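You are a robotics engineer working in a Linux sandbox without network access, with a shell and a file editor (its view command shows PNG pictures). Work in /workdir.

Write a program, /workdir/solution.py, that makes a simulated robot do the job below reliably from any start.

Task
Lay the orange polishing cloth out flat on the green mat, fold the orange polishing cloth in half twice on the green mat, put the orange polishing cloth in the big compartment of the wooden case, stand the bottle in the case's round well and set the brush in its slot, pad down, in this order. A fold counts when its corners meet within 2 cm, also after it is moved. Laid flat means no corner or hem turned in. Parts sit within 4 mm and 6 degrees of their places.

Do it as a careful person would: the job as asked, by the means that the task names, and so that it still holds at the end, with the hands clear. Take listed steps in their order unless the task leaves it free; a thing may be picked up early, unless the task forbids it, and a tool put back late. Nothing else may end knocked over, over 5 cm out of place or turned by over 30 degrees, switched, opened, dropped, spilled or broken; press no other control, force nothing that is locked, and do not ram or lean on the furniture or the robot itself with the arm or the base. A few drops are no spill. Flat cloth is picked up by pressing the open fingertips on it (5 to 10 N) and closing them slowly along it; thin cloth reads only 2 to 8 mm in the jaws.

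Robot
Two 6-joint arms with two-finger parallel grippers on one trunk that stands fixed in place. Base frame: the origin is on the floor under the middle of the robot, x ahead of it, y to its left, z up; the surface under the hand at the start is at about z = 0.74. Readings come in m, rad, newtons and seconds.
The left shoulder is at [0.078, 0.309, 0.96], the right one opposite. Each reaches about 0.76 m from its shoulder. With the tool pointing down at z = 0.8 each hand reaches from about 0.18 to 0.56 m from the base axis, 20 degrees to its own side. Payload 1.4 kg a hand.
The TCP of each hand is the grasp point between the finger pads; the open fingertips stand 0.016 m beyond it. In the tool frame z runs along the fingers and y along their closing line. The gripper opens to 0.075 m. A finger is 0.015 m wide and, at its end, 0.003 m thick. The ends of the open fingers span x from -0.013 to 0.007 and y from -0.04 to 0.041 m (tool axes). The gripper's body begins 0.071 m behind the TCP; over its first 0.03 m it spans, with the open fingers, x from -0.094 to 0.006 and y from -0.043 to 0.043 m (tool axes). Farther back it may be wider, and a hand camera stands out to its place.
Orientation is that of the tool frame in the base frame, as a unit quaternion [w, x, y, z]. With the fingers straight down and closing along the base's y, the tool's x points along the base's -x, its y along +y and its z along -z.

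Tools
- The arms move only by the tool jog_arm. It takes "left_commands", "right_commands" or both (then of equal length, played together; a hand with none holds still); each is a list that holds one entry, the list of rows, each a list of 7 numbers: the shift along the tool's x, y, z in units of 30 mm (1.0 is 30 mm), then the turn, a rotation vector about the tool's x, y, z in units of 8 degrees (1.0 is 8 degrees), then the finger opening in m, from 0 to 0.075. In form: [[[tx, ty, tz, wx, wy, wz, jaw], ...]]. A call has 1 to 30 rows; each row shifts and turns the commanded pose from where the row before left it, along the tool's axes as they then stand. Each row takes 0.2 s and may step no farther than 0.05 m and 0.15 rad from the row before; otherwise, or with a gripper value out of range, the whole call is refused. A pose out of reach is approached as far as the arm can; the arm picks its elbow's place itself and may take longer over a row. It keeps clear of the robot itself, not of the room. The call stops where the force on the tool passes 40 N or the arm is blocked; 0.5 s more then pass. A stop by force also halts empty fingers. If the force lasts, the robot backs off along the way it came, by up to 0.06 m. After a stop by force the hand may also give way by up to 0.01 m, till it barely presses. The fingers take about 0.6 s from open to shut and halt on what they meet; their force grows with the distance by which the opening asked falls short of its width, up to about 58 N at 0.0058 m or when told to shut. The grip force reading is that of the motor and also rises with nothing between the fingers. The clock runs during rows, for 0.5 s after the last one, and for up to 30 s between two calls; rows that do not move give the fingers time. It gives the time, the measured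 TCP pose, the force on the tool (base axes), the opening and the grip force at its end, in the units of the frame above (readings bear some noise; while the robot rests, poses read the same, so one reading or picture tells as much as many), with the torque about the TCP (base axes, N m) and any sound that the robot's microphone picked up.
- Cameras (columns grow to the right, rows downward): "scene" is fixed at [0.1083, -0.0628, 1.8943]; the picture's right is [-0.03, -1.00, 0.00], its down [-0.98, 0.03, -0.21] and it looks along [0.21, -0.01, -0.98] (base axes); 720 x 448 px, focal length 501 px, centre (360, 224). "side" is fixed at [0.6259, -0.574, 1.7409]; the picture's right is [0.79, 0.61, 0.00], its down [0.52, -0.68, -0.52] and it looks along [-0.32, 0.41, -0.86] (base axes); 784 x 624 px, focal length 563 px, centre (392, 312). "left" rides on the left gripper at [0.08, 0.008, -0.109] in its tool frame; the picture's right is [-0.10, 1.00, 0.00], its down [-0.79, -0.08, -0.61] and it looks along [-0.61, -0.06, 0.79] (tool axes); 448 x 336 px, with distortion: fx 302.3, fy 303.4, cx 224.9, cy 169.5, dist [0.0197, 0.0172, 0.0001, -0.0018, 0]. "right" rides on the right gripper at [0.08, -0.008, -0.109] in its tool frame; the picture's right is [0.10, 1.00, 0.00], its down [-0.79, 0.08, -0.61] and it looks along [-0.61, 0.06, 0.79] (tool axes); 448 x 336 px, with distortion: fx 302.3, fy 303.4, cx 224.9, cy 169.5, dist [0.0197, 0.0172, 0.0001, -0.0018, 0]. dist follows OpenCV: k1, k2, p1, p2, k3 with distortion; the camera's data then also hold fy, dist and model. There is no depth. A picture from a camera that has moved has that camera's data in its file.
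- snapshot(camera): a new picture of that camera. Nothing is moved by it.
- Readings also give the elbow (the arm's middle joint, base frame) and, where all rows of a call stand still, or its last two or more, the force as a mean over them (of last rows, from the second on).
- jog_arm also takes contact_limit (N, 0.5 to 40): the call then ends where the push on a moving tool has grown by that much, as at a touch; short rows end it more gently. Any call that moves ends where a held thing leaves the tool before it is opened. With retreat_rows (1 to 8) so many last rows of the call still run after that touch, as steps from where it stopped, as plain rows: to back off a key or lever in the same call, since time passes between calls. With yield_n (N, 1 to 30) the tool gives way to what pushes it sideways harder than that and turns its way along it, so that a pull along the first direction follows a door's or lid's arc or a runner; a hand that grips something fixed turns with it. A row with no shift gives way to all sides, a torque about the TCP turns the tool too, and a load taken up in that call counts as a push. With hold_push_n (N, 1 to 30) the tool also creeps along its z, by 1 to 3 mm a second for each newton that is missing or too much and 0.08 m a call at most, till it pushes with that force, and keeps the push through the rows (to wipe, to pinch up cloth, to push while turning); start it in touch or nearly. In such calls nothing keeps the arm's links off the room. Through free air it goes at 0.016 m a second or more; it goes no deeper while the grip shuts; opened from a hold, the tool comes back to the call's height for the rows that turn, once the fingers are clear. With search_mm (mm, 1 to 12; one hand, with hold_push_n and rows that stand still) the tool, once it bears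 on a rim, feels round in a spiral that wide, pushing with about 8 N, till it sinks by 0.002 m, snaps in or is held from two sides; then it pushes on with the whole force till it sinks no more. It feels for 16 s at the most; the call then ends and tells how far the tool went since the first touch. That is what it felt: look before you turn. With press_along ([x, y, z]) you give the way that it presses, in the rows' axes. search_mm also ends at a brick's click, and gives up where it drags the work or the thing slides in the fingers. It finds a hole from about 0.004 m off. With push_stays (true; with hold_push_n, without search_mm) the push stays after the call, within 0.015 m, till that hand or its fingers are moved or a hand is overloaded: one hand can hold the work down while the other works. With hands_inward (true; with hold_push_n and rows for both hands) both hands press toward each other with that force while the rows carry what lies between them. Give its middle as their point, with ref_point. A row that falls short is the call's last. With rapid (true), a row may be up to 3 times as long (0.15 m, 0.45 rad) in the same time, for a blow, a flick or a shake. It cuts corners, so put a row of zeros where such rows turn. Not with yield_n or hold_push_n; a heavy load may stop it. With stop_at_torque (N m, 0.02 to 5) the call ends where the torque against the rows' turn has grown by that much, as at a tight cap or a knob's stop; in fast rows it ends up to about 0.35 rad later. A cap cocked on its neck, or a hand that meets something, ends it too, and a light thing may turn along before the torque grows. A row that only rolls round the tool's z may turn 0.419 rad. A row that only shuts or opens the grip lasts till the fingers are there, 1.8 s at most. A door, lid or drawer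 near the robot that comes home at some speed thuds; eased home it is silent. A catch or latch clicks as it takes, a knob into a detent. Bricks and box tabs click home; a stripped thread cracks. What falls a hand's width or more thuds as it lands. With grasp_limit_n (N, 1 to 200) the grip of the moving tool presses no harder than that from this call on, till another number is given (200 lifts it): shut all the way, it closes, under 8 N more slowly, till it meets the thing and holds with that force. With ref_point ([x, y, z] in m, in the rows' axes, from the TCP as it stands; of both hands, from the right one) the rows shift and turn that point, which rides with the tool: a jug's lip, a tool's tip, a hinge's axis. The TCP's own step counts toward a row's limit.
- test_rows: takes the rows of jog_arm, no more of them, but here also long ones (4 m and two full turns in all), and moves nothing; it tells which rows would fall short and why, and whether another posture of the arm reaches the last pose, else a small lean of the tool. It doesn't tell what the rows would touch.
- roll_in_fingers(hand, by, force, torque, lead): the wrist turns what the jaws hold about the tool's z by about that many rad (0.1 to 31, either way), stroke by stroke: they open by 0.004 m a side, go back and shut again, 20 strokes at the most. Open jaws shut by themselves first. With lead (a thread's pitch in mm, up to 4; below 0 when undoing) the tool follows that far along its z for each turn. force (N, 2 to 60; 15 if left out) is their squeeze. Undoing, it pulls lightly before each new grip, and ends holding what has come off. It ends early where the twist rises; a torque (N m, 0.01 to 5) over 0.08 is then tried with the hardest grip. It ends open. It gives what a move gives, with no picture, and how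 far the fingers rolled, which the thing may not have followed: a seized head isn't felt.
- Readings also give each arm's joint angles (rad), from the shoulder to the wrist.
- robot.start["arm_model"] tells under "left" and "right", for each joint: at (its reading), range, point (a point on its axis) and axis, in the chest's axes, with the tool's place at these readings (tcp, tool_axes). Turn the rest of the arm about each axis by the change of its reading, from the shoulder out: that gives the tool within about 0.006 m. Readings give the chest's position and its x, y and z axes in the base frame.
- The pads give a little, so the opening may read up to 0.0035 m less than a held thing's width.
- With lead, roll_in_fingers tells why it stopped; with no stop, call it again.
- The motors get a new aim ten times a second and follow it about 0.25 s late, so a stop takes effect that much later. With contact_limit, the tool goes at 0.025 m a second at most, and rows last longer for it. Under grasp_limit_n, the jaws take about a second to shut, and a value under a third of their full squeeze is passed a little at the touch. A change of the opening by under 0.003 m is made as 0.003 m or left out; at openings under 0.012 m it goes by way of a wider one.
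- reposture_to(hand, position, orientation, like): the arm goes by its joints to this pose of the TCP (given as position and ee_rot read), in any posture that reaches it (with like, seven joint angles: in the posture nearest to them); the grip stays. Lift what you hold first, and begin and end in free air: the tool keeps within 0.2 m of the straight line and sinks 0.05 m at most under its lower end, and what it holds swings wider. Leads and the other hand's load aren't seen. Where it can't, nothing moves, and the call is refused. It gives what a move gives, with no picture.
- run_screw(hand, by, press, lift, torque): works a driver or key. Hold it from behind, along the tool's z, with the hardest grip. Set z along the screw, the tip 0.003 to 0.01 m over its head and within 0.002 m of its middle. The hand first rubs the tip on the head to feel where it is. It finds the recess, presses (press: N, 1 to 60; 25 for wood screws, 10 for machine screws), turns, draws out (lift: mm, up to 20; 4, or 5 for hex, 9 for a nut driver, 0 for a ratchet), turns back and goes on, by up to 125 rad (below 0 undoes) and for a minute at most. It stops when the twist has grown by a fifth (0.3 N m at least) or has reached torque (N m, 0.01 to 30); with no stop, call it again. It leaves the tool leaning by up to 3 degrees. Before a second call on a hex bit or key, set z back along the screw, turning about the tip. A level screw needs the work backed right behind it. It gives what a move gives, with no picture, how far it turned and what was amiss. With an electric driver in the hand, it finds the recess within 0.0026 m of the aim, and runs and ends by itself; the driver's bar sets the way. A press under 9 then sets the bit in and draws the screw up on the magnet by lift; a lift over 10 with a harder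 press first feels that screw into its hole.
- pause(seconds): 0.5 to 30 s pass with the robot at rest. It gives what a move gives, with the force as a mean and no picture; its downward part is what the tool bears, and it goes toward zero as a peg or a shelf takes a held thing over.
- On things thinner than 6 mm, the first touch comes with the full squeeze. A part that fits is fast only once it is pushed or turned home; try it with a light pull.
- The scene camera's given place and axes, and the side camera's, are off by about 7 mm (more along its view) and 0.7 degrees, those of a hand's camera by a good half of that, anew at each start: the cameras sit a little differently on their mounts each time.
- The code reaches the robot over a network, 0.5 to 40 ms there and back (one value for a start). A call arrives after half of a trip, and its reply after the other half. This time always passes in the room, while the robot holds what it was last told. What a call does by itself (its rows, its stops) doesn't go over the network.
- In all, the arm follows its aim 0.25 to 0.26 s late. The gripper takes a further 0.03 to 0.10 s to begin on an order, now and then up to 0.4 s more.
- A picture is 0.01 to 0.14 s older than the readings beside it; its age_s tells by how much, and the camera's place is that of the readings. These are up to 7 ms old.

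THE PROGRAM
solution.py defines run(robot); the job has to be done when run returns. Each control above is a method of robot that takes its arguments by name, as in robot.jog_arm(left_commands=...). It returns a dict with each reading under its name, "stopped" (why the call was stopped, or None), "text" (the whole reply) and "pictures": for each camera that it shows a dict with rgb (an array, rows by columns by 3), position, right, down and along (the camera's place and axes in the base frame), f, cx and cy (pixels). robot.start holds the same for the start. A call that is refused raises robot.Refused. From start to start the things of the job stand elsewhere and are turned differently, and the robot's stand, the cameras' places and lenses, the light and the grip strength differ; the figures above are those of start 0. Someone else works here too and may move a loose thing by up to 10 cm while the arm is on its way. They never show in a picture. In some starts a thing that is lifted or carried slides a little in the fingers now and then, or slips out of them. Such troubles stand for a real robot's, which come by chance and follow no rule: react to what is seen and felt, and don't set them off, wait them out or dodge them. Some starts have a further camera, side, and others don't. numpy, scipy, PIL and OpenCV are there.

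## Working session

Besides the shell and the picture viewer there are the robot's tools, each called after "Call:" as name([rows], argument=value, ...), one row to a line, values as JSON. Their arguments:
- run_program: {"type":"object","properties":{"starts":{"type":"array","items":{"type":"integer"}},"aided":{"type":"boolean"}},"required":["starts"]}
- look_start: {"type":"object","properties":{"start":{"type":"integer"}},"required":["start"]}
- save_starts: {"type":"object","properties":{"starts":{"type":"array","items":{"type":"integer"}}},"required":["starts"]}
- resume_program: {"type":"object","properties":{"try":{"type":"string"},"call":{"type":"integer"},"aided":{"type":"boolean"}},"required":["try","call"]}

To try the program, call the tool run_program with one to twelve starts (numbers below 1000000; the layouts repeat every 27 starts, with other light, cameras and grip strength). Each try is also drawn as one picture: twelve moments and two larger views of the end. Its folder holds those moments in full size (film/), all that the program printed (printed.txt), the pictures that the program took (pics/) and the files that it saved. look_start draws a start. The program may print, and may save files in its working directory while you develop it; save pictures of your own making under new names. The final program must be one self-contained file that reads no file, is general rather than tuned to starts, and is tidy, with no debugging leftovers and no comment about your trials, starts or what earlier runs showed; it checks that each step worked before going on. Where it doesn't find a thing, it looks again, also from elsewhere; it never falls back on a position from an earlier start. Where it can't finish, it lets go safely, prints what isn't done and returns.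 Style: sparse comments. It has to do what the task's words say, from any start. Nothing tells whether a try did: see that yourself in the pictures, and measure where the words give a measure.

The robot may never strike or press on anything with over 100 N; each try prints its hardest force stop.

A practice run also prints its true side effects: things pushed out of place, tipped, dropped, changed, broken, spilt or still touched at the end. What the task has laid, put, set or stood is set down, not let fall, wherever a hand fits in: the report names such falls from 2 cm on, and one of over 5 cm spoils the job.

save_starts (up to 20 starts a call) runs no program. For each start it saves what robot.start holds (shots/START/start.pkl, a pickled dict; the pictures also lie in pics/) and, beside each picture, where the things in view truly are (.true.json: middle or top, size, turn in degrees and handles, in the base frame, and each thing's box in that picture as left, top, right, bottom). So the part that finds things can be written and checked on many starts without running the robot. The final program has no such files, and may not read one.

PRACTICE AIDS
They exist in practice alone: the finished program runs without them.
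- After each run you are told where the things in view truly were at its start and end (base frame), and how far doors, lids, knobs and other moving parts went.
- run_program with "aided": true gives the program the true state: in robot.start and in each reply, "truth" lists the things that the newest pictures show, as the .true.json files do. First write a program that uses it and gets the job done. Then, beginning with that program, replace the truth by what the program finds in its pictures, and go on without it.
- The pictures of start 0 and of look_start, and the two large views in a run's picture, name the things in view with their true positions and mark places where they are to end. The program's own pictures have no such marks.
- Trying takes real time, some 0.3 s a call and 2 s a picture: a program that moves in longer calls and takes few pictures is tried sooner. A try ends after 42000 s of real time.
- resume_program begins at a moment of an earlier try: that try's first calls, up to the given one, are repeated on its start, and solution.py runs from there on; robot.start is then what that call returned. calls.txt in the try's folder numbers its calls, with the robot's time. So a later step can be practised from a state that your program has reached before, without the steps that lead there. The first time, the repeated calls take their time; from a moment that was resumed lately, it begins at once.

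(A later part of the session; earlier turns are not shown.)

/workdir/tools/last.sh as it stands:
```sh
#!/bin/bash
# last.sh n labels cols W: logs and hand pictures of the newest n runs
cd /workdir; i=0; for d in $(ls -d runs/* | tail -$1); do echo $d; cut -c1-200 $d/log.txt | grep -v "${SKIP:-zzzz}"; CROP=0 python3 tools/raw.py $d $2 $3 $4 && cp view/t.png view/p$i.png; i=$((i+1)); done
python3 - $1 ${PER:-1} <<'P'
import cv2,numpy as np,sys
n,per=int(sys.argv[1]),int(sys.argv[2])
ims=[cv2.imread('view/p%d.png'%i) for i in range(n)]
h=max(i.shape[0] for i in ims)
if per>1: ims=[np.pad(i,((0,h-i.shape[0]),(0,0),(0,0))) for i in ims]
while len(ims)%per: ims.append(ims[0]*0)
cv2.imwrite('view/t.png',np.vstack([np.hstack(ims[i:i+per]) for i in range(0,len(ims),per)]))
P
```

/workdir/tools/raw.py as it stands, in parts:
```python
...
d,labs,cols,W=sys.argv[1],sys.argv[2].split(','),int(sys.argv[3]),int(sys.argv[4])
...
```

```bash
cd /workdir && cat src/a_core.py
```

```text
"""Spread, fold and pack the polishing cloth, then stow the bottle and the brush."""
import re
from itertools import chain, product

import cv2
import numpy as np
from scipy import ndimage as ndi
from scipy.spatial import ConvexHull
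from scipy.spatial.transform import Rotation

TABLE = 0.74
MAT_HALF = np.array([0.15, 0.18])
OPEN = 0.075
TIP = 0.016
UP = np.array([0.0, 0.0, 1.0])
DOWN = np.diag([-1.0, 1.0, -1.0])


class Failed(Exception):
    pass


class Setback(Failed):
    """A step went wrong in a way that another try may mend."""


def must(done, what="a move was cut short"):
    if not done:
        raise Setback(what)


# ---------------------------------------------------------------- geometry

def rot(v):
    return cv2.Rodrigues(np.array(v, float))[0]


def rotvec(R):
    return Rotation.from_matrix(R).as_rotvec()


def norm(v):
    return float(np.linalg.norm(v))


def unit(v):
    v = np.asarray(v, float)
    return v / (np.linalg.norm(v, axis=-1, keepdims=True) + 1e-12)


def heading(v):
    return float(np.arctan2(v[1], v[0]))


def way(angle):
    return np.array([np.cos(angle), np.sin(angle)])


def wrap(angle, period=2 * np.pi):
    return (angle + period / 2) % period - period / 2


def at(xy, height=0.0):
    return np.array([xy[0], xy[1], TABLE + height])


def tool(yaw, tilt=0.0, lean=0.0):
    """Fingers down, closing across `yaw`; tilt swings them towards `yaw`, lean to its left."""
    return rot([0, 0, yaw]) @ rot([lean, 0, 0]) @ rot([0, -tilt, 0]) @ DOWN


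def blend(a, b, t):
    return a[0] + (b[0] - a[0]) * t, a[1] @ rot(rotvec(a[1].T @ b[1]) * t)


class View:
    """A picture with the pose of its camera."""

    def __init__(self, pic):
        self.rgb = np.asarray(pic["rgb"])
        self.pos = np.array(pic["position"], float)
        axes = np.array([pic["right"], pic["down"], pic["along"]], float).T
        self.R = Rotation.from_matrix(axes).as_matrix()
        self.K = np.array([[pic["f"], 0, pic["cx"] - 0.5],
                           [0, pic.get("fy", pic["f"]), pic["cy"] - 0.5], [0, 0, 1]], float)
        self.dist = np.array(pic.get("dist", np.zeros(5)), float)
        self.hidden = np.zeros(self.rgb.shape[:2], np.uint8)

    def hide(self, points):
        hull = cv2.convexHull(np.round(self.project(points)).astype(np.int32))
        cv2.fillConvexPoly(self.hidden, hull, 1)
        cv2.polylines(self.hidden, [hull], True, 1, 4)

    def tones(self, pixels):
        tones = chroma(self.rgb, 0.6 * pixels) * np.float32([2, 1.5, 1])
        return np.where(self.hidden[..., None], np.nan, tones)

    def rays(self, uv):
        uv = np.asarray(uv, float).reshape(-1, 1, 2)
        flat = cv2.undistortPoints(uv, self.K, self.dist).reshape(-1, 2)
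        return unit(np.c_[flat, np.ones(len(flat))])

    def hit(self, uv, height=0.0):
        d = self.rays(uv) @ self.R.T
        return self.pos + d * ((TABLE + height - self.pos[2]) / np.minimum(d[:, 2], -1e-3))[:, None]

    def project(self, points):
        c = (np.asarray(points, float) - self.pos) @ self.R
        z = np.maximum(c[..., 2], 1e-3)
        x, y = np.clip(c[..., 0] / z, -3, 3), np.clip(c[..., 1] / z, -3, 3)
        k1, k2, p1, p2, k3 = self.dist
        r2 = np.minimum(x * x + y * y, 1.5)
        gain = 1 + r2 * (k1 + r2 * (k2 + r2 * k3))
        u = x * gain + 2 * p1 * x * y + p2 * (r2 + 2 * x * x)
        v = y * gain + p1 * (r2 + 2 * y * y) + 2 * p2 * x * y
        uv = np.stack([u * self.K[0, 0] + self.K[0, 2], v * self.K[1, 1] + self.K[1, 2]], -1)
        uv[c[..., 2] < 1e-3] = -1e4
        return uv

    def sample(self, image, points, fill=0.0):
        """Values of `image` where these 3-D points (a 2-D array of them) appear."""
        uv = self.project(points).astype(np.float32)
        return cv2.remap(image.astype(np.float32), uv[..., 0], uv[..., 1], cv2.INTER_LINEAR,
                         borderValue=(fill,) * 4)


class Grid:
    """A square raster on the table: rows run along x, columns along y."""

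    def __init__(self, centre, half, step):
        self.step = step
        self.origin = np.array(centre[:2], float) - half
        n = int(round(2 * half / step)) + 1
        self.xy = self.origin + np.stack(np.mgrid[:n, :n], -1) * step

    def points(self, height=0.0):
        return np.dstack([self.xy, np.full(self.xy.shape[:2], TABLE + height)])

    def cell(self, xy):
        return (np.asarray(xy, float)[..., :2] - self.origin) / self.step

    def value(self, image, xy):
        c = self.cell(xy)
        flat = ndi.map_coordinates(image.astype(np.float32), c.reshape(-1, 2).T, order=1)
        return flat.reshape(c.shape[:-1])


# ---------------------------------------------------------------- arms

REST = np.array([0, 0, np.pi / 2, np.pi / 2, np.pi / 2, 0])
LOW = np.array([-2.58, -1.53, 0.50, -1.535, 0.035, -2.059])
HIGH = np.array([2.58, 2.05, 3.05, 1.535, 3.106, 2.059])
WRIST = np.array([-0.044, 0, -0.1663])
FINGERTIPS = np.array([[0.0056, -0.0396, TIP], [0.0056, 0.0396, TIP]])
FINGER = [np.array([(x, y, z) for z, low, high, thick in part for x in (low, high) for y in (0, thick)]) for part in (
    ((TIP, -0.013, 0.007, 0.004), (-0.005, -0.02, 0.008, 0.008)),
    ((-0.005, -0.02, 0.008, 0.008), (-0.07, -0.04, 0.02, 0.03)))]
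SAG = np.radians([0, 0.033, 0.06, 0.22, 0.2, 0])
STIFFNESS = np.array([80, 80, 80, 10, 10, 10])
PLAY = np.radians([0, 0, 0, 0.08, 0.14, 0])
# base shift and tilt, six joint zeros, camera shift and turn
PRIOR = np.array([0.014, 0.012, 0.003, 0.004, 0.014, 0.012, 0.008, 0.01, 0.035, 0.025, 0.06,
                  0.006, 0.004, 0.007, 0.007, 0.005, 0.005])


class Arm:
    """Kinematics of one arm, as read from the motors and as calibrated against the mat."""

    def __init__(self, side, start):
        self.side = side
        self.sign = s = 1 if side == "left" else -1
        self.base = np.array([0.06, 0.3 * s])
        self.pivots = np.array([[0.06, 0, 0.9191], [0.08, 0, 0.96], [0.08, 0, 1.224], [0.325, 0, 1.284],
                                [0.3645, 0, 1.21], [0.325, 0, 1.1747]]) + [0, 0.3 * s, 0]
        self.axes = np.array([[0, 0, -s], [0, 1, 0], [0, 1, 0], [0, 1, 0], [s, 0, 0], [0, 0, s]], float)
        self.rest_tcp = np.array([0.281, 0.3 * s, 1.0437])
        self.lens = np.array([0.0802, 0.0078, -0.1102] if s > 0 else [0.0792, -0.0067, -0.1089])
        self.lens_axes = rot(np.radians([-28.45, -31.36, 91.71] if s > 0 else [-30.55, -27.72, 81.04]))
        self.error = np.zeros(len(PRIOR))
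        self.jaw = OPEN
        self.holding = 0.0
        self.body = 0.0
        self.read(start)
        self.command = self.reading

    def read(self, reply):
        w, x, y, z = reply[self.side + "_ee_rot"]
        self.reading = (np.array(reply[self.side + "_position"], float),
                        Rotation.from_quat([x, y, z, w]).as_matrix())
        self.q = np.array(reply[self.side + "_joint angles"], float)[[0, 1, 3, 4, 5, 6]]
        self.width = reply[self.side + "_grip_width"]
        self.grip = reply[self.side + "_grasp_force"]
        self.force = np.array(reply.get(self.side + "_mean force", reply[self.side + "_wrist_force"]), float)

    def chain(self, q, R=np.eye(3), t=np.zeros(3)):
        pivots, axes = np.zeros((6, 3)), np.zeros((6, 3))
        for i, (o, a) in enumerate(zip(self.pivots, self.axes)):
            pivots[i], axes[i] = R @ o + t, R @ a
            turn = rot(a * (q[i] - REST[i]))
            R, t = R @ turn, t + R @ (o - turn @ o)
        return (R @ self.rest_tcp + t, R @ DOWN), pivots, axes

    def joints(self, pose):
        """Joint angles for a pose, and how far (rad) they stay inside their ranges."""
        p, R = pose
        w = p + R @ WRIST - [*self.base, 0.96]
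        yaw = np.arctan2(w[1], w[0])
        M = rot([0, 0, -yaw]) @ R @ DOWN
        pitch, swing = np.arctan2(M[0, 2], M[2, 2]), np.arcsin(np.clip(-M[1, 2], -1, 1))
        roll = np.arctan2(M[1, 0], M[1, 1])
        r, z = np.hypot(w[0], w[1]) - 0.02 + 0.074 * np.sin(pitch), w[2] + 0.074 * np.cos(pitch)
        upper, fore = 0.264, np.hypot(0.245, 0.06)
        c = (r * r + z * z - upper ** 2 - fore ** 2) / (2 * upper * fore)
        bend = np.arccos(np.clip(c, -1, 1))
        shoulder = np.arctan2(r, z) - np.arctan2(fore * np.sin(bend), upper + fore * np.cos(bend))
        elbow = bend - np.arctan2(0.245, 0.06)
        s = self.sign
        q = np.array([-s * yaw, shoulder, elbow, pitch - shoulder - elbow, s * swing, s * roll]) + REST
        return q, min(((q - LOW) * [1, 1, 0.4, 1, 1, 1]).min(), (HIGH - q).min()) - 10 * max(c - 1, 0)

    def true_chain(self, q):
        (p, R), o, a = self.chain(q)
        wrist = p + R @ WRIST
        masses = np.array([1.2, 1.0, 0.45, 0.4, 0.35, 0.75])
        centres = np.array([(o[1] + o[2]) / 2, (o[2] + o[3]) / 2, o[3], (o[3] + wrist) / 2, wrist,
                            p + R @ [-0.035, 0, -0.09]])
        load = np.zeros(6)
        for i, first in ((1, 0), (2, 1), (3, 3), (4, 4)):
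            arm = masses[first:] @ (centres[first:] - o[i])
            load[i] = 9.81 * (a[i, 1] * arm[0] - a[i, 0] * arm[1])
        e = self.error
        tilt = rot([e[3], e[4], 0])
        q = q + e[5:11] + SAG * load + PLAY * np.tanh(load / 0.1)
        return self.chain(q, tilt, e[:3] + self.pivots[0] - tilt @ self.pivots[0])

    def true(self, pose):
        """Where the tool really is when the motors read `pose`."""
        q = self.joints(pose)[0]
        (p0, R0), (p1, R1) = self.chain(q)[0], self.true_chain(q)[0]
        return p1 + pose[0] - p0, R1 @ rot(rotvec(R0.T @ pose[1]))

    def nominal(self, pose):
        guess = pose
        for _ in range(3):
            p, R = self.true(guess)
            guess = guess[0] + pose[0] - p, rot(rotvec(pose[1] @ R.T @ guess[1]))
        return guess

    def margin(self, pose):
        rough = self.joints(pose)[1]
        return self.joints(self.nominal(pose))[1] if -0.3 < rough < 0.35 else rough

    @property
    def pose(self):
        return self.true(self.reading)

    @property
    def aim(self):
        return self.true(self.command)

    def pressing(self, pose, newtons, point=(0, 0, TIP)):
        """The command under which this point of the tool at `pose` bears straight down with this force."""
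        q = self.joints(self.nominal(pose))[0]
        (p, R), o, a = self.chain(q)
        return self.chain(q - newtons * np.cross(a, p + R @ point - o)[:, 2] / STIFFNESS)[0]

    def bearing(self, xy):
        return heading(np.asarray(xy)[:2] - self.base)

    def camera(self, pose):
        e = self.error
        return pose[0] + pose[1] @ (self.lens + e[11:14]), pose[1] @ self.lens_axes @ rot(e[14:])

    def place(self, view):
        """Gives a hand picture the true pose of its camera."""
        if not hasattr(view, "reading"):
            R = view.R @ self.lens_axes.T
            view.reading = (view.pos - R @ self.lens, R)
        view.tool = self.true(view.reading)
        view.pos, view.R = self.camera(view.tool)
        return view

    def calibrate(self, views, mat):
        edges = [(v, v.rays(uv)) for v in views for uv in [mat_edge(v)] if len(uv) > 10]
        tips = find_fingertips(views)
        if len(edges) < 4:
            return False
        loose = np.linalg.inv(np.diag(np.repeat([0.0004, 0.0012], 3) ** 2))
        for k in range(12):
            H, g = np.diag(1 / PRIOR ** 2), -self.error / PRIOR ** 2
            misses = []
            for view, rays in edges:
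                self.place(view)
                r, J = mat.misfit(view.pos, view.R, rays)
                misses.append(np.abs(r))
                _, o, a = self.true_chain(self.joints(view.reading)[0])
                o, a = np.vstack([o[0], o[0], o]), np.vstack([np.eye(3)[:2], a])
                T = np.zeros((6, len(PRIOR)))
                T[:3, :3], T[:3, 3:11], T[3:, 3:11] = np.eye(3), np.cross(a, view.pos - o).T, a.T
                T[:3, 11:14], T[3:, 14:] = view.tool[1], view.R
                Jw = J / (1.44 * (1 + (r / max(1.0, 30 * 0.5 ** k)) ** 2))[:, None]
                keep = T.T @ loose @ np.linalg.inv(loose + J.T @ Jw)
                H += keep @ J.T @ Jw @ T
                g -= keep @ Jw.T @ r
            for tip, ray in zip(FINGERTIPS, tips):
                axes = self.lens_axes @ rot(self.error[14:])
                c = axes.T @ (tip - self.lens - self.error[11:14])
                P = np.array([[1, 0, -c[0] / c[2]], [0, 1, -c[1] / c[2]]]) / c[2] / 0.0018
                J = np.zeros((2, len(PRIOR)))
                J[:, 11:14], J[:, 14:] = -P @ axes.T, P @ np.cross(np.eye(3), c)
                r = (c[:2] / c[2] - ray[:2] / ray[2]) / 0.0018
                w = 1 / (1 + (norm(r) / max(4.0, 100 * 0.5 ** k)) ** 2)
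                H += w * J.T @ J
                g -= w * J.T @ r
            self.error = self.error + np.linalg.solve(H, g)
        for view in views:
            self.place(view)
        self.fit = np.median(np.concatenate(misses))
        return self.fit < 0.8


def find_fingertips(views):
    light = np.median([v.rgb.astype(np.float32).sum(2) for v in views], 0)
    found = []
    for left in (90, 250):
        patch = light[85:190, left:left + 110]
        dark = cv2.resize(patch, None, fx=4, fy=4) < np.percentile(patch, [3, 60]).mean()
        v, u = np.nonzero(largest(dark))
        top = v < v.min() + 6
        found.append([(u[top].mean() + 0.5) / 4 - 0.5 + left, v.min() / 4 + 84.5])
    return views[0].rays(found)


def largest(mask):
    labels, count = ndi.label(mask)
    return labels == np.argmax(np.bincount(labels[mask])) if count else mask


# ---------------------------------------------------------------- the mat

def greenness(rgb, blur=0.8):
    im = cv2.GaussianBlur(rgb.astype(np.float32), (0, 0), blur)
    light = im.sum(2) + 10
    green = (im[..., 1] - im[..., 0]) / light
    return green, light, (green > 0.03) & (im[..., 1] > im[..., 2]) & (light > 120)


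def chroma(rgb, blur=0.7):
    """Redness, yellowness and brightness, all as logarithms."""
    log = np.log(cv2.GaussianBlur(rgb.astype(np.float32), (0, 0), blur) + 4)
    return np.dstack([log[..., 0] - log[..., 1], log[..., 1] - log[..., 2], log[..., 0]])


def mat_edge(view):
    """Sub-pixel points where the mat meets the bare table."""
    green, light, mask = greenness(view.rgb)
    mask = cv2.morphologyEx(mask.astype(np.uint8), cv2.MORPH_OPEN, np.ones((3, 3), np.uint8))
    steps = np.arange(-5, 5.01, 0.5)
    found = [np.zeros((0, 2))]
    for c in cv2.findContours(mask, cv2.RETR_EXTERNAL, cv2.CHAIN_APPROX_NONE)[0]:
        if cv2.contourArea(c) < 300:
            continue
        c = c[:, 0].astype(float)
        t = unit(np.roll(c, -4, 0) - np.roll(c, 4, 0))
        out = np.c_[-t[:, 1], t[:, 0]]
        P = c[:, None] + out[:, None] * steps[:, None]
        G, L = (ndi.map_coordinates(a, [P[..., 1], P[..., 0]], order=1) for a in (green, light))
        good = (G[:, 0] > 0.05) & (G[:, -1] < -0.04) & (G[:, -1] > -0.19) & (L.min(1) > 0.65 * L[:, 0])
        D = G * L
        f = (D - D[:, -1:]) / (D[:, :1] - D[:, -1:] + 1e-6)
        i, n = np.maximum(np.argmax(f < 0.5, 1), 1), np.arange(len(c))
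        k = steps[i - 1] + 0.5 * (f[n, i - 1] - 0.5) / (f[n, i - 1] - f[n, i] + 1e-6)
        found.append((c + out * k[:, None])[good][::3])
    return np.vstack(found)


class Mat:
    """The mat is the common reference of all cameras and both arms."""

    def __init__(self, centre, yaw):
        self.centre, self.yaw = np.array(centre, float), yaw
        self.R = rot([0, 0, yaw])

    def point(self, x, y):
        return self.centre + self.R[:2, :2] @ [x, y]

    def local(self, xy):
        return (np.asarray(xy)[..., :2] - self.centre) @ self.R[:2, :2]

    def misfit(self, pos, R, rays):
        """Miss of each ray from the nearest edge, in pixels, and its slope by a twist of the camera."""
        d = rays @ R.T
        P = pos + d * ((TABLE - pos[2]) / np.minimum(d[:, 2], -1e-3))[:, None]
        local = self.local(P)
        over = np.abs(local) - MAT_HALF
        axis, n = np.argmax(over, 1), np.arange(len(P))
        out, along = self.R.T[axis] * np.sign(local[n, axis])[:, None], self.R.T[1 - axis]
        m = np.cross(P - out * over[n, axis][:, None] - pos, along)
        far = np.linalg.norm(m, axis=1, keepdims=True)
        scale = 302 * np.sign((m * out).sum(1))[:, None]
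        return (m * d * scale / far).sum(1), np.c_[np.cross(d, along), np.cross(d, m)] * scale / far

    def table_colour(self, views):
        grid = Grid(self.centre, 0.3, 0.004)
        over = (np.abs(self.local(grid.xy)) - MAT_HALF).max(-1)
        ring = (over > 0.015) & (over < 0.08) & (self.local(grid.xy)[..., 0] > -0.1)
        seen = np.vstack([v.sample(chroma(v.rgb), grid.points(), np.nan)[ring] for v in views])
        seen = seen[np.isfinite(seen[:, 0])]
        return np.median(seen[(seen[:, 0] > 0.08) & (seen[:, 0] < 0.42) & (seen[:, 2] > 4.3)], 0)

    def align(self, view):
        """Corrects the pose of a fixed camera."""
        rays = view.rays(mat_edge(view))
        if len(rays) < 30:
            return
        pos, R, x = view.pos, view.R, np.zeros(6)
        sigma = np.repeat([0.012, 0.012], 3)
        for k in range(10):
            r, J = self.misfit(pos + x[:3], rot(x[3:]) @ R, rays)
            Jw = J / (0.3 * (1 + (r / max(0.4, 10 * 0.5 ** k)) ** 2))[:, None]
            x -= np.linalg.solve(J.T @ Jw + np.diag(1 / sigma ** 2), Jw.T @ r + x / sigma ** 2)
        view.pos, view.R = pos + x[:3], rot(x[3:]) @ R


def find_mat(views):
    fits = []
    for view in views:
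        grid = Grid([0.5, 0.0], 0.6, 0.004)
        seen = largest(ndi.binary_opening(view.sample(greenness(view.rgb)[2], grid.points()) > 0.5))
        if seen.sum() * grid.step ** 2 < 0.5 * 4 * MAT_HALF.prod():
            continue
        centre, size, angle = cv2.minAreaRect(grid.xy[seen].astype(np.float32))
        if np.abs(np.sort(size) - 2 * MAT_HALF).max() < 0.025:
            yaw = np.radians(angle) + (np.pi / 2 if size[0] > size[1] else 0)
            fits.append([*centre, wrap(yaw, np.pi)])
    if fits:
        x, y, yaw = np.mean(fits, 0)
        return Mat([x, y], yaw)
    return None


# ---------------------------------------------------------------- motion

class Rig:
    """Both arms and all cameras, in the frame that the mat defines."""

    def __init__(self, robot):
        self.robot = robot
        self.left, self.right = self.arms = [Arm(side, robot.start) for side in ("left", "right")]
        self.fixed = {name: None for name in ("scene", "side") if name in robot.start["pictures"]}
        self.mat = self.case = None
        self.wood = {}
        self.obstacles = []

    def other(self, arm):
        return self.left if arm is self.right else self.right

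    def send(self, plan, **options):
        """Plays lists of (nominal pose, jaw); returns whether all of it was carried out."""
        steps = [{arm: own[min(i, len(own) - 1)] for arm, own in plan.items()}
                 for i in range(max(len(own) for own in plan.values()))]
        resumed = 0
        while steps:
            rows, reached = {arm: [] for arm in plan}, []
            done = 0
            while done < len(steps) and len(reached) < 30:
                parts = 1
                for arm, ((p, R), _) in steps[done].items():
                    p0, R0 = arm.command
                    parts = max(parts, np.ceil(max(norm(p - p0) / 0.048, norm(rotvec(R0.T @ R)) / 0.145)))
                for arm, (pose, arm.jaw) in steps[done].items():
                    (p0, R0), (p, R) = arm.command, blend(arm.command, pose, 1 / parts)
                    row = np.r_[R0.T @ (p - p0) / 0.03, np.degrees(rotvec(R0.T @ R)) / 8]
                    rows[arm].append([*np.where(np.abs(row) < 1e-6, 0, row).tolist(), float(arm.jaw)])
                    arm.command = p, R
                reached.append(done)
                done += parts == 1
            reply = self.robot.jog_arm(**{arm.side + "_commands": [rows[arm]] for arm in plan}, **options)
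            self.text = reply["text"]  # DEV
            short = bool(reply["stopped"]) or "out of reach" in reply["text"]
            for arm in self.arms:
                arm.read(reply)
                if arm in plan and short:
                    arm.command = arm.reading
            for arm in self.arms:
                if arm.holding and arm.width < arm.holding:
                    arm.holding = 0.0
                    raise Setback("the %s hand lost its hold" % arm.side)
            if short:
                row = re.search(r"row (\d+)", str(reply["stopped"]))
                resumed += 1
                if "left the tool" not in str(reply["stopped"]) or resumed > 3:
                    return False
                done = reached[min(int(row.group(1)) if row else 1, len(reached)) - 1]
            steps = steps[done:]
        return True

    def move(self, goals, speed=0.2, jaw=None, rest=0, **options):
        """Takes each arm through its list of true poses, all in step, on straight lines."""
        goals = {arm: [poses] if isinstance(poses, tuple) else poses for arm, poses in goals.items()}
        plan = {arm: [] for arm in goals}
        last = {arm: arm.aim for arm in goals}
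        for i in range(max(len(poses) for poses in goals.values())):
            ends = {arm: poses[min(i, len(poses) - 1)] for arm, poses in goals.items()}
            count = max(max(norm(ends[a][0] - last[a][0]) / (0.2 * min(speed, 0.21)),
                            norm(rotvec(last[a][1].T @ ends[a][1])) / min(0.125, speed)) for a in goals)
            count = max(1, int(np.ceil(count)))
            for arm in goals:
                width = arm.jaw if jaw is None else jaw
                plan[arm] += [(arm.nominal(blend(last[arm], ends[arm], (k + 1) / count)), width)
                              for k in range(count)]
            last = ends
        for steps in plan.values():
            steps += steps[-1:] * rest
        return self.send(plan, **options)

    def swing(self, goals, jaw=None, rest=1):
        """Like move, but through free air by the joints, so that no pose on the way is out of reach."""
        spans = {arm: (arm.joints(arm.command)[0], arm.joints(arm.nominal(pose))[0]) for arm, pose in goals.items()}
        count = 1
        for arm, (q0, q1) in spans.items():
            poses = [arm.chain(q0 + (q1 - q0) * t)[0] for t in np.linspace(0, 1, 9)]
            for (p0, R0), (p1, R1) in zip(poses, poses[1:]):
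                count = max(count, int(np.ceil(8 * max(norm(p1 - p0) / 0.045, norm(rotvec(R0.T @ R1)) / 0.14))))
        plan = {}
        for arm, (q0, q1) in spans.items():
            q1 = np.clip(q1, LOW + 0.02, HIGH - 0.02)
            plan[arm] = [(arm.chain(q0 + (q1 - q0) * min(k + 1, count) / count)[0], arm.jaw if jaw is None else jaw)
                         for k in range(count + rest)]
        return self.send(plan)

    def grip(self, arms, jaw, rows=1, **options):
        return self.send({arm: [(arm.command, arm.jaw + (jaw - arm.jaw) * (k + 1) / rows) for k in range(rows)]
                          for arm in arms}, **options)

    def look(self, camera):
        name = camera.side if isinstance(camera, Arm) else camera
        view = View(self.robot.snapshot(camera=name)["pictures"][name])
        view.wood = self.wood.get(name)
        if isinstance(camera, Arm):
            camera.place(view)
            view.hidden[262:, 70:] = 1
            for side, part in product((1, -1), FINGER):
                view.hide(view.tool[0] + ((part + [0, camera.width / 2, 0]) * [1, side, 1]) @ view.tool[1].T)
        elif self.fixed[name] is not None:
            view.pos, view.R = self.fixed[name]
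        return view

    def overview(self):
        return [self.look(name) for name in self.fixed]

    def home(self, arm):
        return np.array([0.27, 0.42 * arm.sign, 0.98]), tool(0.45 * arm.sign, 0.1)

    def park(self, *arms):
        self.swing({arm: self.home(arm) for arm in arms or self.arms})

    def survey_poses(self, arm, count):
        """Well spread poses from which the hand camera sees the edges of the mat."""
        options = []
        for yaw, tilt, lean, far in product(np.linspace(-1.2, 1.2, 9), np.linspace(-0.4, 0.5, 6),
                                            (-0.35, 0, 0.35), (0.33, 0.40, 0.47)):
            R = tool(arm.bearing(self.mat.centre) + yaw, tilt, lean)
            sight = R @ unit([-0.4, 0, 0.9])
            p = at(self.mat.centre) - far * sight - R @ arm.lens
            q, margin = arm.joints((p, R))
            if margin > 0.1 and sight[2] < -0.6 and p[2] > 0.9 and p[0] > 0.24 and p[1] * arm.sign > -0.14:
                options.append((q * [2, 1.5, 1.5, 1, 1.5, 0.7], (p, R)))
        chosen = [min(options, key=lambda o: o[0][5])]
        while len(chosen) < count:
            chosen.append(max(options, key=lambda o: min(norm(o[0] - c[0]) for c in chosen)))
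        return [pose for _, pose in sorted(chosen, key=lambda o: o[0][5])]

    def calibrate(self):
        self.park()
        views = self.overview()
        self.mat = find_mat(views)
        for name, view in zip(self.fixed, views):
            self.mat.align(view)
            self.fixed[name] = view.pos, view.R
            self.wood[name] = self.mat.table_colour([view])
        for arm in self.arms:
            views = []
            for count in (8, 13):
                for pose in self.survey_poses(arm, count):
                    self.swing({arm: pose})
                    views.append(self.look(arm))
                if arm.calibrate(views, self.mat):
                    break
            else:
                raise Failed("the %s hand's camera does not agree with the mat" % arm.side)
            self.wood[arm.side] = self.mat.table_colour(views)
            self.park(arm)
```

```bash
cd /workdir && cat src/c_see.py; cat tools/raw.py; for d in runs/10[3-8]_*; do echo $d; cut -c1-220 $d/log.txt; done
```

```text
# ---------------------------------------------------------------- seeing the cloth

SIDE = 0.25


def grow(mask, size):
    return cv2.dilate(mask.astype(np.uint8), np.ones((size, size), np.uint8)) > 0


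def cloth_pixels(view, dimmest=-1.2):
    """Masks of the cloth and of the bare table or mat; everything else hides the table."""
    red, yellow, light = np.moveaxis(chroma(view.rgb) - view.wood, -1, 0)
    cloth = (red > 0.09 + 0.3 * np.maximum(yellow, 0)) & (light > dimmest)
    mat = red < -0.42
    border = grow(cloth, 5) & grow(mat, 5)
    cloth |= border & (red > -0.1) & (yellow > -0.25) & ~grow(~cloth & ~border & (np.abs(red) < 0.1), 3)
    bare = (mat | border | (np.abs(red - 0.3 * yellow) < 0.1) & (yellow > -0.17) & (light > -1.1)) & ~cloth
    return cloth & (view.hidden == 0), bare & (view.hidden == 0)


class Corner:
    """A bend of the outline, with straight lines fitted to both its sides."""

    def __init__(self, shape, index):
        ring, step = shape.ring, shape.spacing
        self.index = index
        self.sides, self.lengths, lines, rough, known = [], [], [], [], []
        for sense in (1, -1):
            run = (index + sense * np.arange(int(0.27 / step))) % len(ring)
            near = slice(int(0.007 / step), int(0.034 / step))
            mean, along = fit_line(ring[run[near]])
            lines.append((mean, along))
            rough.append(np.std(cross(along, ring[run[near]] - mean)))
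            known.append(shape.sure[run[:near.stop]].mean())
            length = 0.034
            while length < 0.26 and shape.sure[run[int(length / step)]]:
                points = ring[run[near.start:int((length + 0.008) / step)]]
                mean, along = fit_line(points)
                if np.abs(cross(along, points - mean)).max() > 0.002 + 0.015 * length:
                    break
                length += 0.008
            self.sides.append(lines[-1][1])
            self.lengths.append(length)
        (p, u), (q, v) = lines
        self.angle = np.arccos(np.clip(u @ v, -1, 1))
        self.xy = p + u * cross(q - p, v) / cross(u, v) if abs(cross(u, v)) > 0.3 else ring[index]
        self.inward = unit(u + v)
        self.blunt = np.linalg.norm(ring - self.xy, axis=1).min()
        self.rough, self.known = max(rough), min(known)
        self.cost = ((self.angle - np.pi / 2) / 0.17) ** 2 + (self.blunt / (0.001 + shape.grain)) ** 2
        self.cost += (self.rough / 0.0007) ** 2 + 10 * (1 - self.known) + sum(0.03 / n for n in self.lengths)


def cross(a, b):
    return a[..., 0] * b[..., 1] - a[..., 1] * b[..., 0]


def fit_line(points):
    mean = points.mean(0)
    along = np.linalg.svd(points - mean, full_matrices=False)[2][0]
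    return mean, along * np.sign(along @ (points[-1] - points[0]) + 1e-12)


class Shape:
    """The cloth's outline on the table, as these views show it."""

    def __init__(self, views, grid, hidden=(), height=0.001, dimmest=-1.2):
        self.grid, points = grid, grid.points(height)
        seen, free = [], []
        for view in views:
            cloth, bare = cloth_pixels(view, dimmest)
            seen.append(view.sample(cv2.GaussianBlur(cloth.astype(np.float32), (0, 0), 0.6), points))
            free.append(view.sample(cv2.GaussianBlur(bare.astype(np.float32), (0, 0), 0.6), points))
        self.grain = min(norm(v.pos - points[len(points) // 2, len(points) // 2]) / v.K[0, 0] for v in views)
        self.bare = np.max(free, 0) > 0.5
        mask = (np.max(seen, 0) > 0.5) & ~self.bare
        for centre, half, _ in hidden:
            mask &= (np.abs(grid.xy - centre) > half).any(-1)
        self.mask = ndi.binary_fill_holes(largest(ndi.binary_opening(mask, iterations=1)))
        self.area = self.mask.sum() * grid.step ** 2
        self.corners = []
        if self.area < 0.001:
            return
        self.centre = grid.xy[self.mask].mean(0)
        ring = cv2.findContours(self.mask.astype(np.uint8), cv2.RETR_EXTERNAL, cv2.CHAIN_APPROX_NONE)[0][0][:, 0, ::-1]
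        ring = ndi.gaussian_filter1d(grid.origin + ring * grid.step, 1.0, axis=0, mode="wrap")
        run = np.r_[0, np.cumsum(np.linalg.norm(np.roll(ring, -1, 0) - ring, axis=1))]
        self.spacing = 0.001
        even = np.arange(0, run[-1], self.spacing)
        ring = np.stack([np.interp(even, run, np.r_[c, c[0]]) for c in ring.T], 1)
        self.ring = ring = ring if cross(ring, np.roll(ring, -1, 0)).sum() > 0 else ring[::-1]
        along = unit(np.roll(ring, -8, 0) - np.roll(ring, 8, 0))
        self.inward = np.c_[-along[:, 1], along[:, 0]]
        self.sure = grid.value(self.bare, ring - self.inward * (0.002 + 1.5 * self.grain)) > 0.5
        ahead, behind = unit(np.roll(ring, -18, 0) - ring), unit(ring - np.roll(ring, 18, 0))
        bend = np.arctan2(cross(behind, ahead), (behind * ahead).sum(1))
        peaks = np.nonzero((bend > 0.6) & (bend == ndi.maximum_filter1d(bend, 25, mode="wrap")))[0]
        self.corners = sorted((Corner(self, i) for i in peaks), key=lambda c: c.cost)

    def box(self):
        """The four outermost points, by their signs along x and y, and how far the outline strays from their sides."""
        yaw = wrap(np.radians(cv2.minAreaRect(self.ring.astype(np.float32))[2]), np.pi / 2)
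        keys = (1, 1), (-1, 1), (-1, -1), (1, -1)
        points = np.array([self.ring[np.argmax(self.ring @ way(yaw + heading(key)))] for key in keys])
        outside = cross(self.ring[:, None] - points, unit(np.roll(points, -1, 0) - points)).max(1)
        return dict(zip(keys, points)), np.abs(outside).max()

    def misfit(self, size):
        """The pose of the rectangle of this size that fits best, and the outline's greatest distance from it."""
        centre, half = self.centre, np.array(size) / 2
        yaw = wrap(np.radians(cv2.minAreaRect(self.ring.astype(np.float32))[2]), np.pi / 2)
        for _ in range(4):
            axes = rot([0, 0, yaw])[:2, :2]
            local = (self.ring - centre) @ axes
            over = np.abs(local) - half
            out = axes.T[np.argmax(over, 1)] * np.sign(local[np.arange(len(local)), np.argmax(over, 1)])[:, None]
            step = np.linalg.lstsq(np.c_[out, cross(self.ring - centre, out)], over.max(1), rcond=None)[0]
            centre, yaw = centre + step[:2], yaw + step[2]
        blunt = [np.linalg.norm(local - half * key, axis=1).min() - self.grain for key in product((-1, 1), repeat=2)]
        return centre, yaw, max(np.abs(over.max(1)).max(), *blunt)

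    def fits(self, size, within):
        return self.area > 0.7 * size[0] * size[1] and self.misfit(size)[2] < within
import sys,glob,pickle,os,numpy as np,cv2
# raw.py run labels(comma) cols W [first last] : hand pictures, cropped round the fingers
d,labs,cols,W=sys.argv[1],sys.argv[2].split(','),int(sys.argv[3]),int(sys.argv[4])
ims=[]
for f in sorted(glob.glob(d+'/d0*.pkl')+glob.glob(d+'/d1*.pkl')):
    r=pickle.load(open(f,'rb'))
    if r['label'] in labs:
        im=r['views'][0]['rgb']
        if os.environ.get('CROP','1')=='1' and im.shape[0]==336: im=im[40:250,105:345]
        if im.shape[0]>336:
            import sys; sys.path.insert(0,'/workdir/tools')
            from drawshape import mkview
            u=mkview(r['views'][0]).project(np.array(r['truth']['orange polishing cloth']['centre'])[None])[0].astype(int)
            im=np.pad(im,((100,100),(100,100),(0,0)))[u[1]+100-70:u[1]+100+70,u[0]+100-80:u[0]+100+80] if os.environ.get('CROP','1')=='1' else np.pad(im,((100,100),(100,100),(0,0)))[u[1]+100-75:u[1]+100+75,u[0]:u[0]+200]
        im=cv2.resize(im,(W,int(W*im.shape[0]/im.shape[1])),interpolation=cv2.INTER_CUBIC)[...,::-1].copy()
        cv2.putText(im,'%s %d'%(r['label'],r['n']),(3,12),0,0.4,(255,255,255),1)
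        ims.append(im)
if len(sys.argv)>5: ims=ims[int(sys.argv[5]):int(sys.argv[6])]
while len(ims)%cols: ims.append(np.zeros_like(ims[0]))
cv2.imwrite('/workdir/view/t.png',np.vstack([np.hstack(ims[i:i+cols]) for i in range(0,len(ims),cols)]))
runs/103_start11
[166 266s] start open 0.50 top 13 [[118,73,9],[-134,64,1],[-139,57,1],[111,77,2]] w [234, 234]
   unmoved 0
  [172] begun    [[11,-3],[11,-2],[-12,-3],[-12,-3]] w [490, 19] [[-2, 3, 1], [3, -1, 3]]
  [177] lift     [[23,-13],[24,-11],[-35,-12],[-35,-10]] w [749, 19] [[2, -37, 36], [0, -3, 57]]
   apart 19
  [179] shut     [[44,-7],[44,-4],[-45,-10],[-48,-9]] w [26, 19] [[0, -39, 37], [0, -3, 57]]
[181 290s] hang2 open 0.11 top 155 [[88,53,32],[56,52,26],[59,54,19],[74,55,24]] w [26, 19]
[183 294s] down2 open 0.22 top 49 [[-19,56,19],[-24,56,1],[-11,51,2],[-12,48,9]] w [26, 19]
[190 303s] fold_twice [97, 120, 6] open 0.26 top 30 [[-14,58,13],[-23,56,1],[-10,51,2],[-10,48,7]] w [237, 240]
   extents [135, 130] yaw 0.04
[193 310s] SPREAD 16 open 0.26 top 30 [[-14,58,13],[-23,56,1],[-10,51,2],[-10,48,7]] w [237, 240]
runs/104_start8
[175 298s] start open 0.51 top 14 [[-116,29,1],[-110,31,4],[141,41,1],[138,43,1]] w [254, 251]
   unmoved 0
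  [181] begun    [[13,0],[11,-1],[-14,-2],[-13,0]] w [493, 19] [[-2, 4, 0], [1, 0, 3]]
  [186] lift     [[32,-7],[31,-8],[-44,-15],[-41,-13]] w [750, 19] [[3, -42, 39], [-2, 0, 60]]
   apart 19
  [188] shut     [[60,-4],[56,-6],[-48,-18],[-44,-17]] w [25, 19] [[3, -43, 37], [-2, 0, 60]]
[190 322s] hang2 open 0.11 top 159 [[112,15,20],[106,15,27],[125,13,30],[123,15,21]] w [25, 19]
[192 325s] down2 open 0.20 top 51 [[39,26,1],[26,30,1],[33,26,3],[40,26,2]] w [25, 19]
[199 335s] fold_twice [94, 121, 4] open 0.26 top 19 [[41,26,1],[27,30,1],[36,26,3],[43,26,2]] w [236, 239]
   extents [130, 134] yaw 0.03
[202 343s] SPREAD 17 open 0.26 top 19 [[41,26,1],[27,30,1],[36,26,3],[43,26,2]] w [236, 239]
runs/105_start0
[123 187s] start open 0.51 top 15 [[-132,107,1],[121,130,1],[123,131,9],[-124,111,7]] w [258, 247]
   unmoved 0
  [129] begun    [[15,1],[14,-2],[-9,-5],[-11,-6]] w [479, 23] [[1, 1, 0], [1, 0, 3]]
  [134] lift     [[30,-6],[30,-9],[-34,-9],[-36,-10]] w [749, 23] [[3, -36, 28], [-2, 0, 57]]
   apart 19
  [136] shut     [[53,4],[54,0],[-49,-7],[-55,-6]] w [27, 23] [[3, -37, 31], [-2, 0, 57]]
[138 216s] hang2 open 0.11 top 154 [[95,119,23],[99,118,26],[109,125,39],[86,113,32]] w [27, 23]
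[140 219s] down2 open 0.21 top 55 [[3,116,3],[2,119,4],[-8,123,14],[-11,116,1]] w [27, 23]
[147 229s] fold_twice [95, 63, 4] open 0.27 top 19 [[4,116,3],[3,119,4],[-6,123,14],[-11,116,1]] w [239, 243]
   extents [130, 130] yaw 0.08
[150 236s] SPREAD 16 open 0.27 top 19 [[4,116,3],[3,119,4],[-6,123,14],[-11,116,1]] w [239, 243]
runs/106_start11
   tilt pack 0.15
   unmoved 0
[205 338s] shut open 0.24 top 32 [[-3,38,14],[-4,35,1],[8,27,2],[5,26,9]] w [48, 240]
[207 341s] hang3 open 0.11 top 187 [[-28,42,60],[-58,11,41],[-42,15,38],[-36,19,42]] w [32, 240]
[210 348s] down3 open 0.24 top 58 [[7,411,16],[5,368,11],[21,390,11],[21,393,15]] w [35, 240]
[217 357s] pack None open 0.27 top 35 [[9,412,18],[5,368,11],[23,390,11],[23,393,15]] w [246, 240]
   bay 10 [139, 147] [74, 81]
[223 375s] PACKED True 45 open 0.27 top 35 [[9,412,18],[5,368,11],[23,390,11],[23,393,15]] w [246, 240]
runs/107_start8
   tilt pack 0.00
   unmoved 0
[214 372s] shut open 0.24 top 33 [[12,62,1],[-1,60,1],[4,60,3],[14,63,2]] w [37, 239]
[216 375s] hang3 open 0.09 top 176 [[-22,27,47],[-25,24,53],[-20,34,73],[-11,29,48]] w [25, 239]
[219 382s] down3 open 0.24 top 49 [[17,425,12],[8,422,10],[-7,434,11],[18,427,14]] w [25, 239]
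[226 391s] pack None open 0.28 top 31 [[17,425,12],[8,422,10],[-7,434,11],[18,427,14]] w [248, 239]
   bay 11 [155, 152] [79, 79]
[232 412s] PACKED True 26 open 0.28 top 31 [[17,425,12],[8,422,10],[-7,434,11],[18,427,14]] w [248, 239]
runs/108_start0
   tilt pack 0.15
   unmoved 4
[162 266s] shut open 0.23 top 39 [[-4,133,3],[-5,136,4],[-13,137,15],[-18,129,1]] w [38, 243]
[164 269s] hang3 open 0.10 top 168 [[-50,88,37],[-48,93,38],[-38,126,60],[-61,74,40]] w [38, 243]
[167 275s] down3 open 0.24 top 44 [[17,422,13],[15,428,12],[7,431,22],[12,388,11]] w [38, 243]
[174 284s] pack None open 0.26 top 30 [[18,422,13],[16,428,13],[7,431,23],[12,388,11]] w [243, 243]
   bay 11 [139, 148] [77, 80]
[180 304s] PACKED True 45 open 0.26 top 30 [[18,422,13],[16,428,13],[7,431,23],[12,388,11]] w [243, 243]
```

```bash
cd /workdir && SKIP='.' tools/last.sh 3 f,bay 4 400 >/dev/null; cp view/t.png view/a.png; i=0; for d in runs/10[345]_*; do CROP=0 python3 tools/raw.py $d f 7 280; cp view/t.png view/p$i.png; i=$((i+1)); done; python3 -c "
import cv2,numpy as np
cv2.imwrite('view/b.png',np.vstack([cv2.imread('view/p%d.png'%i) for i in range(3)]))"
```

```text
(no output)
```

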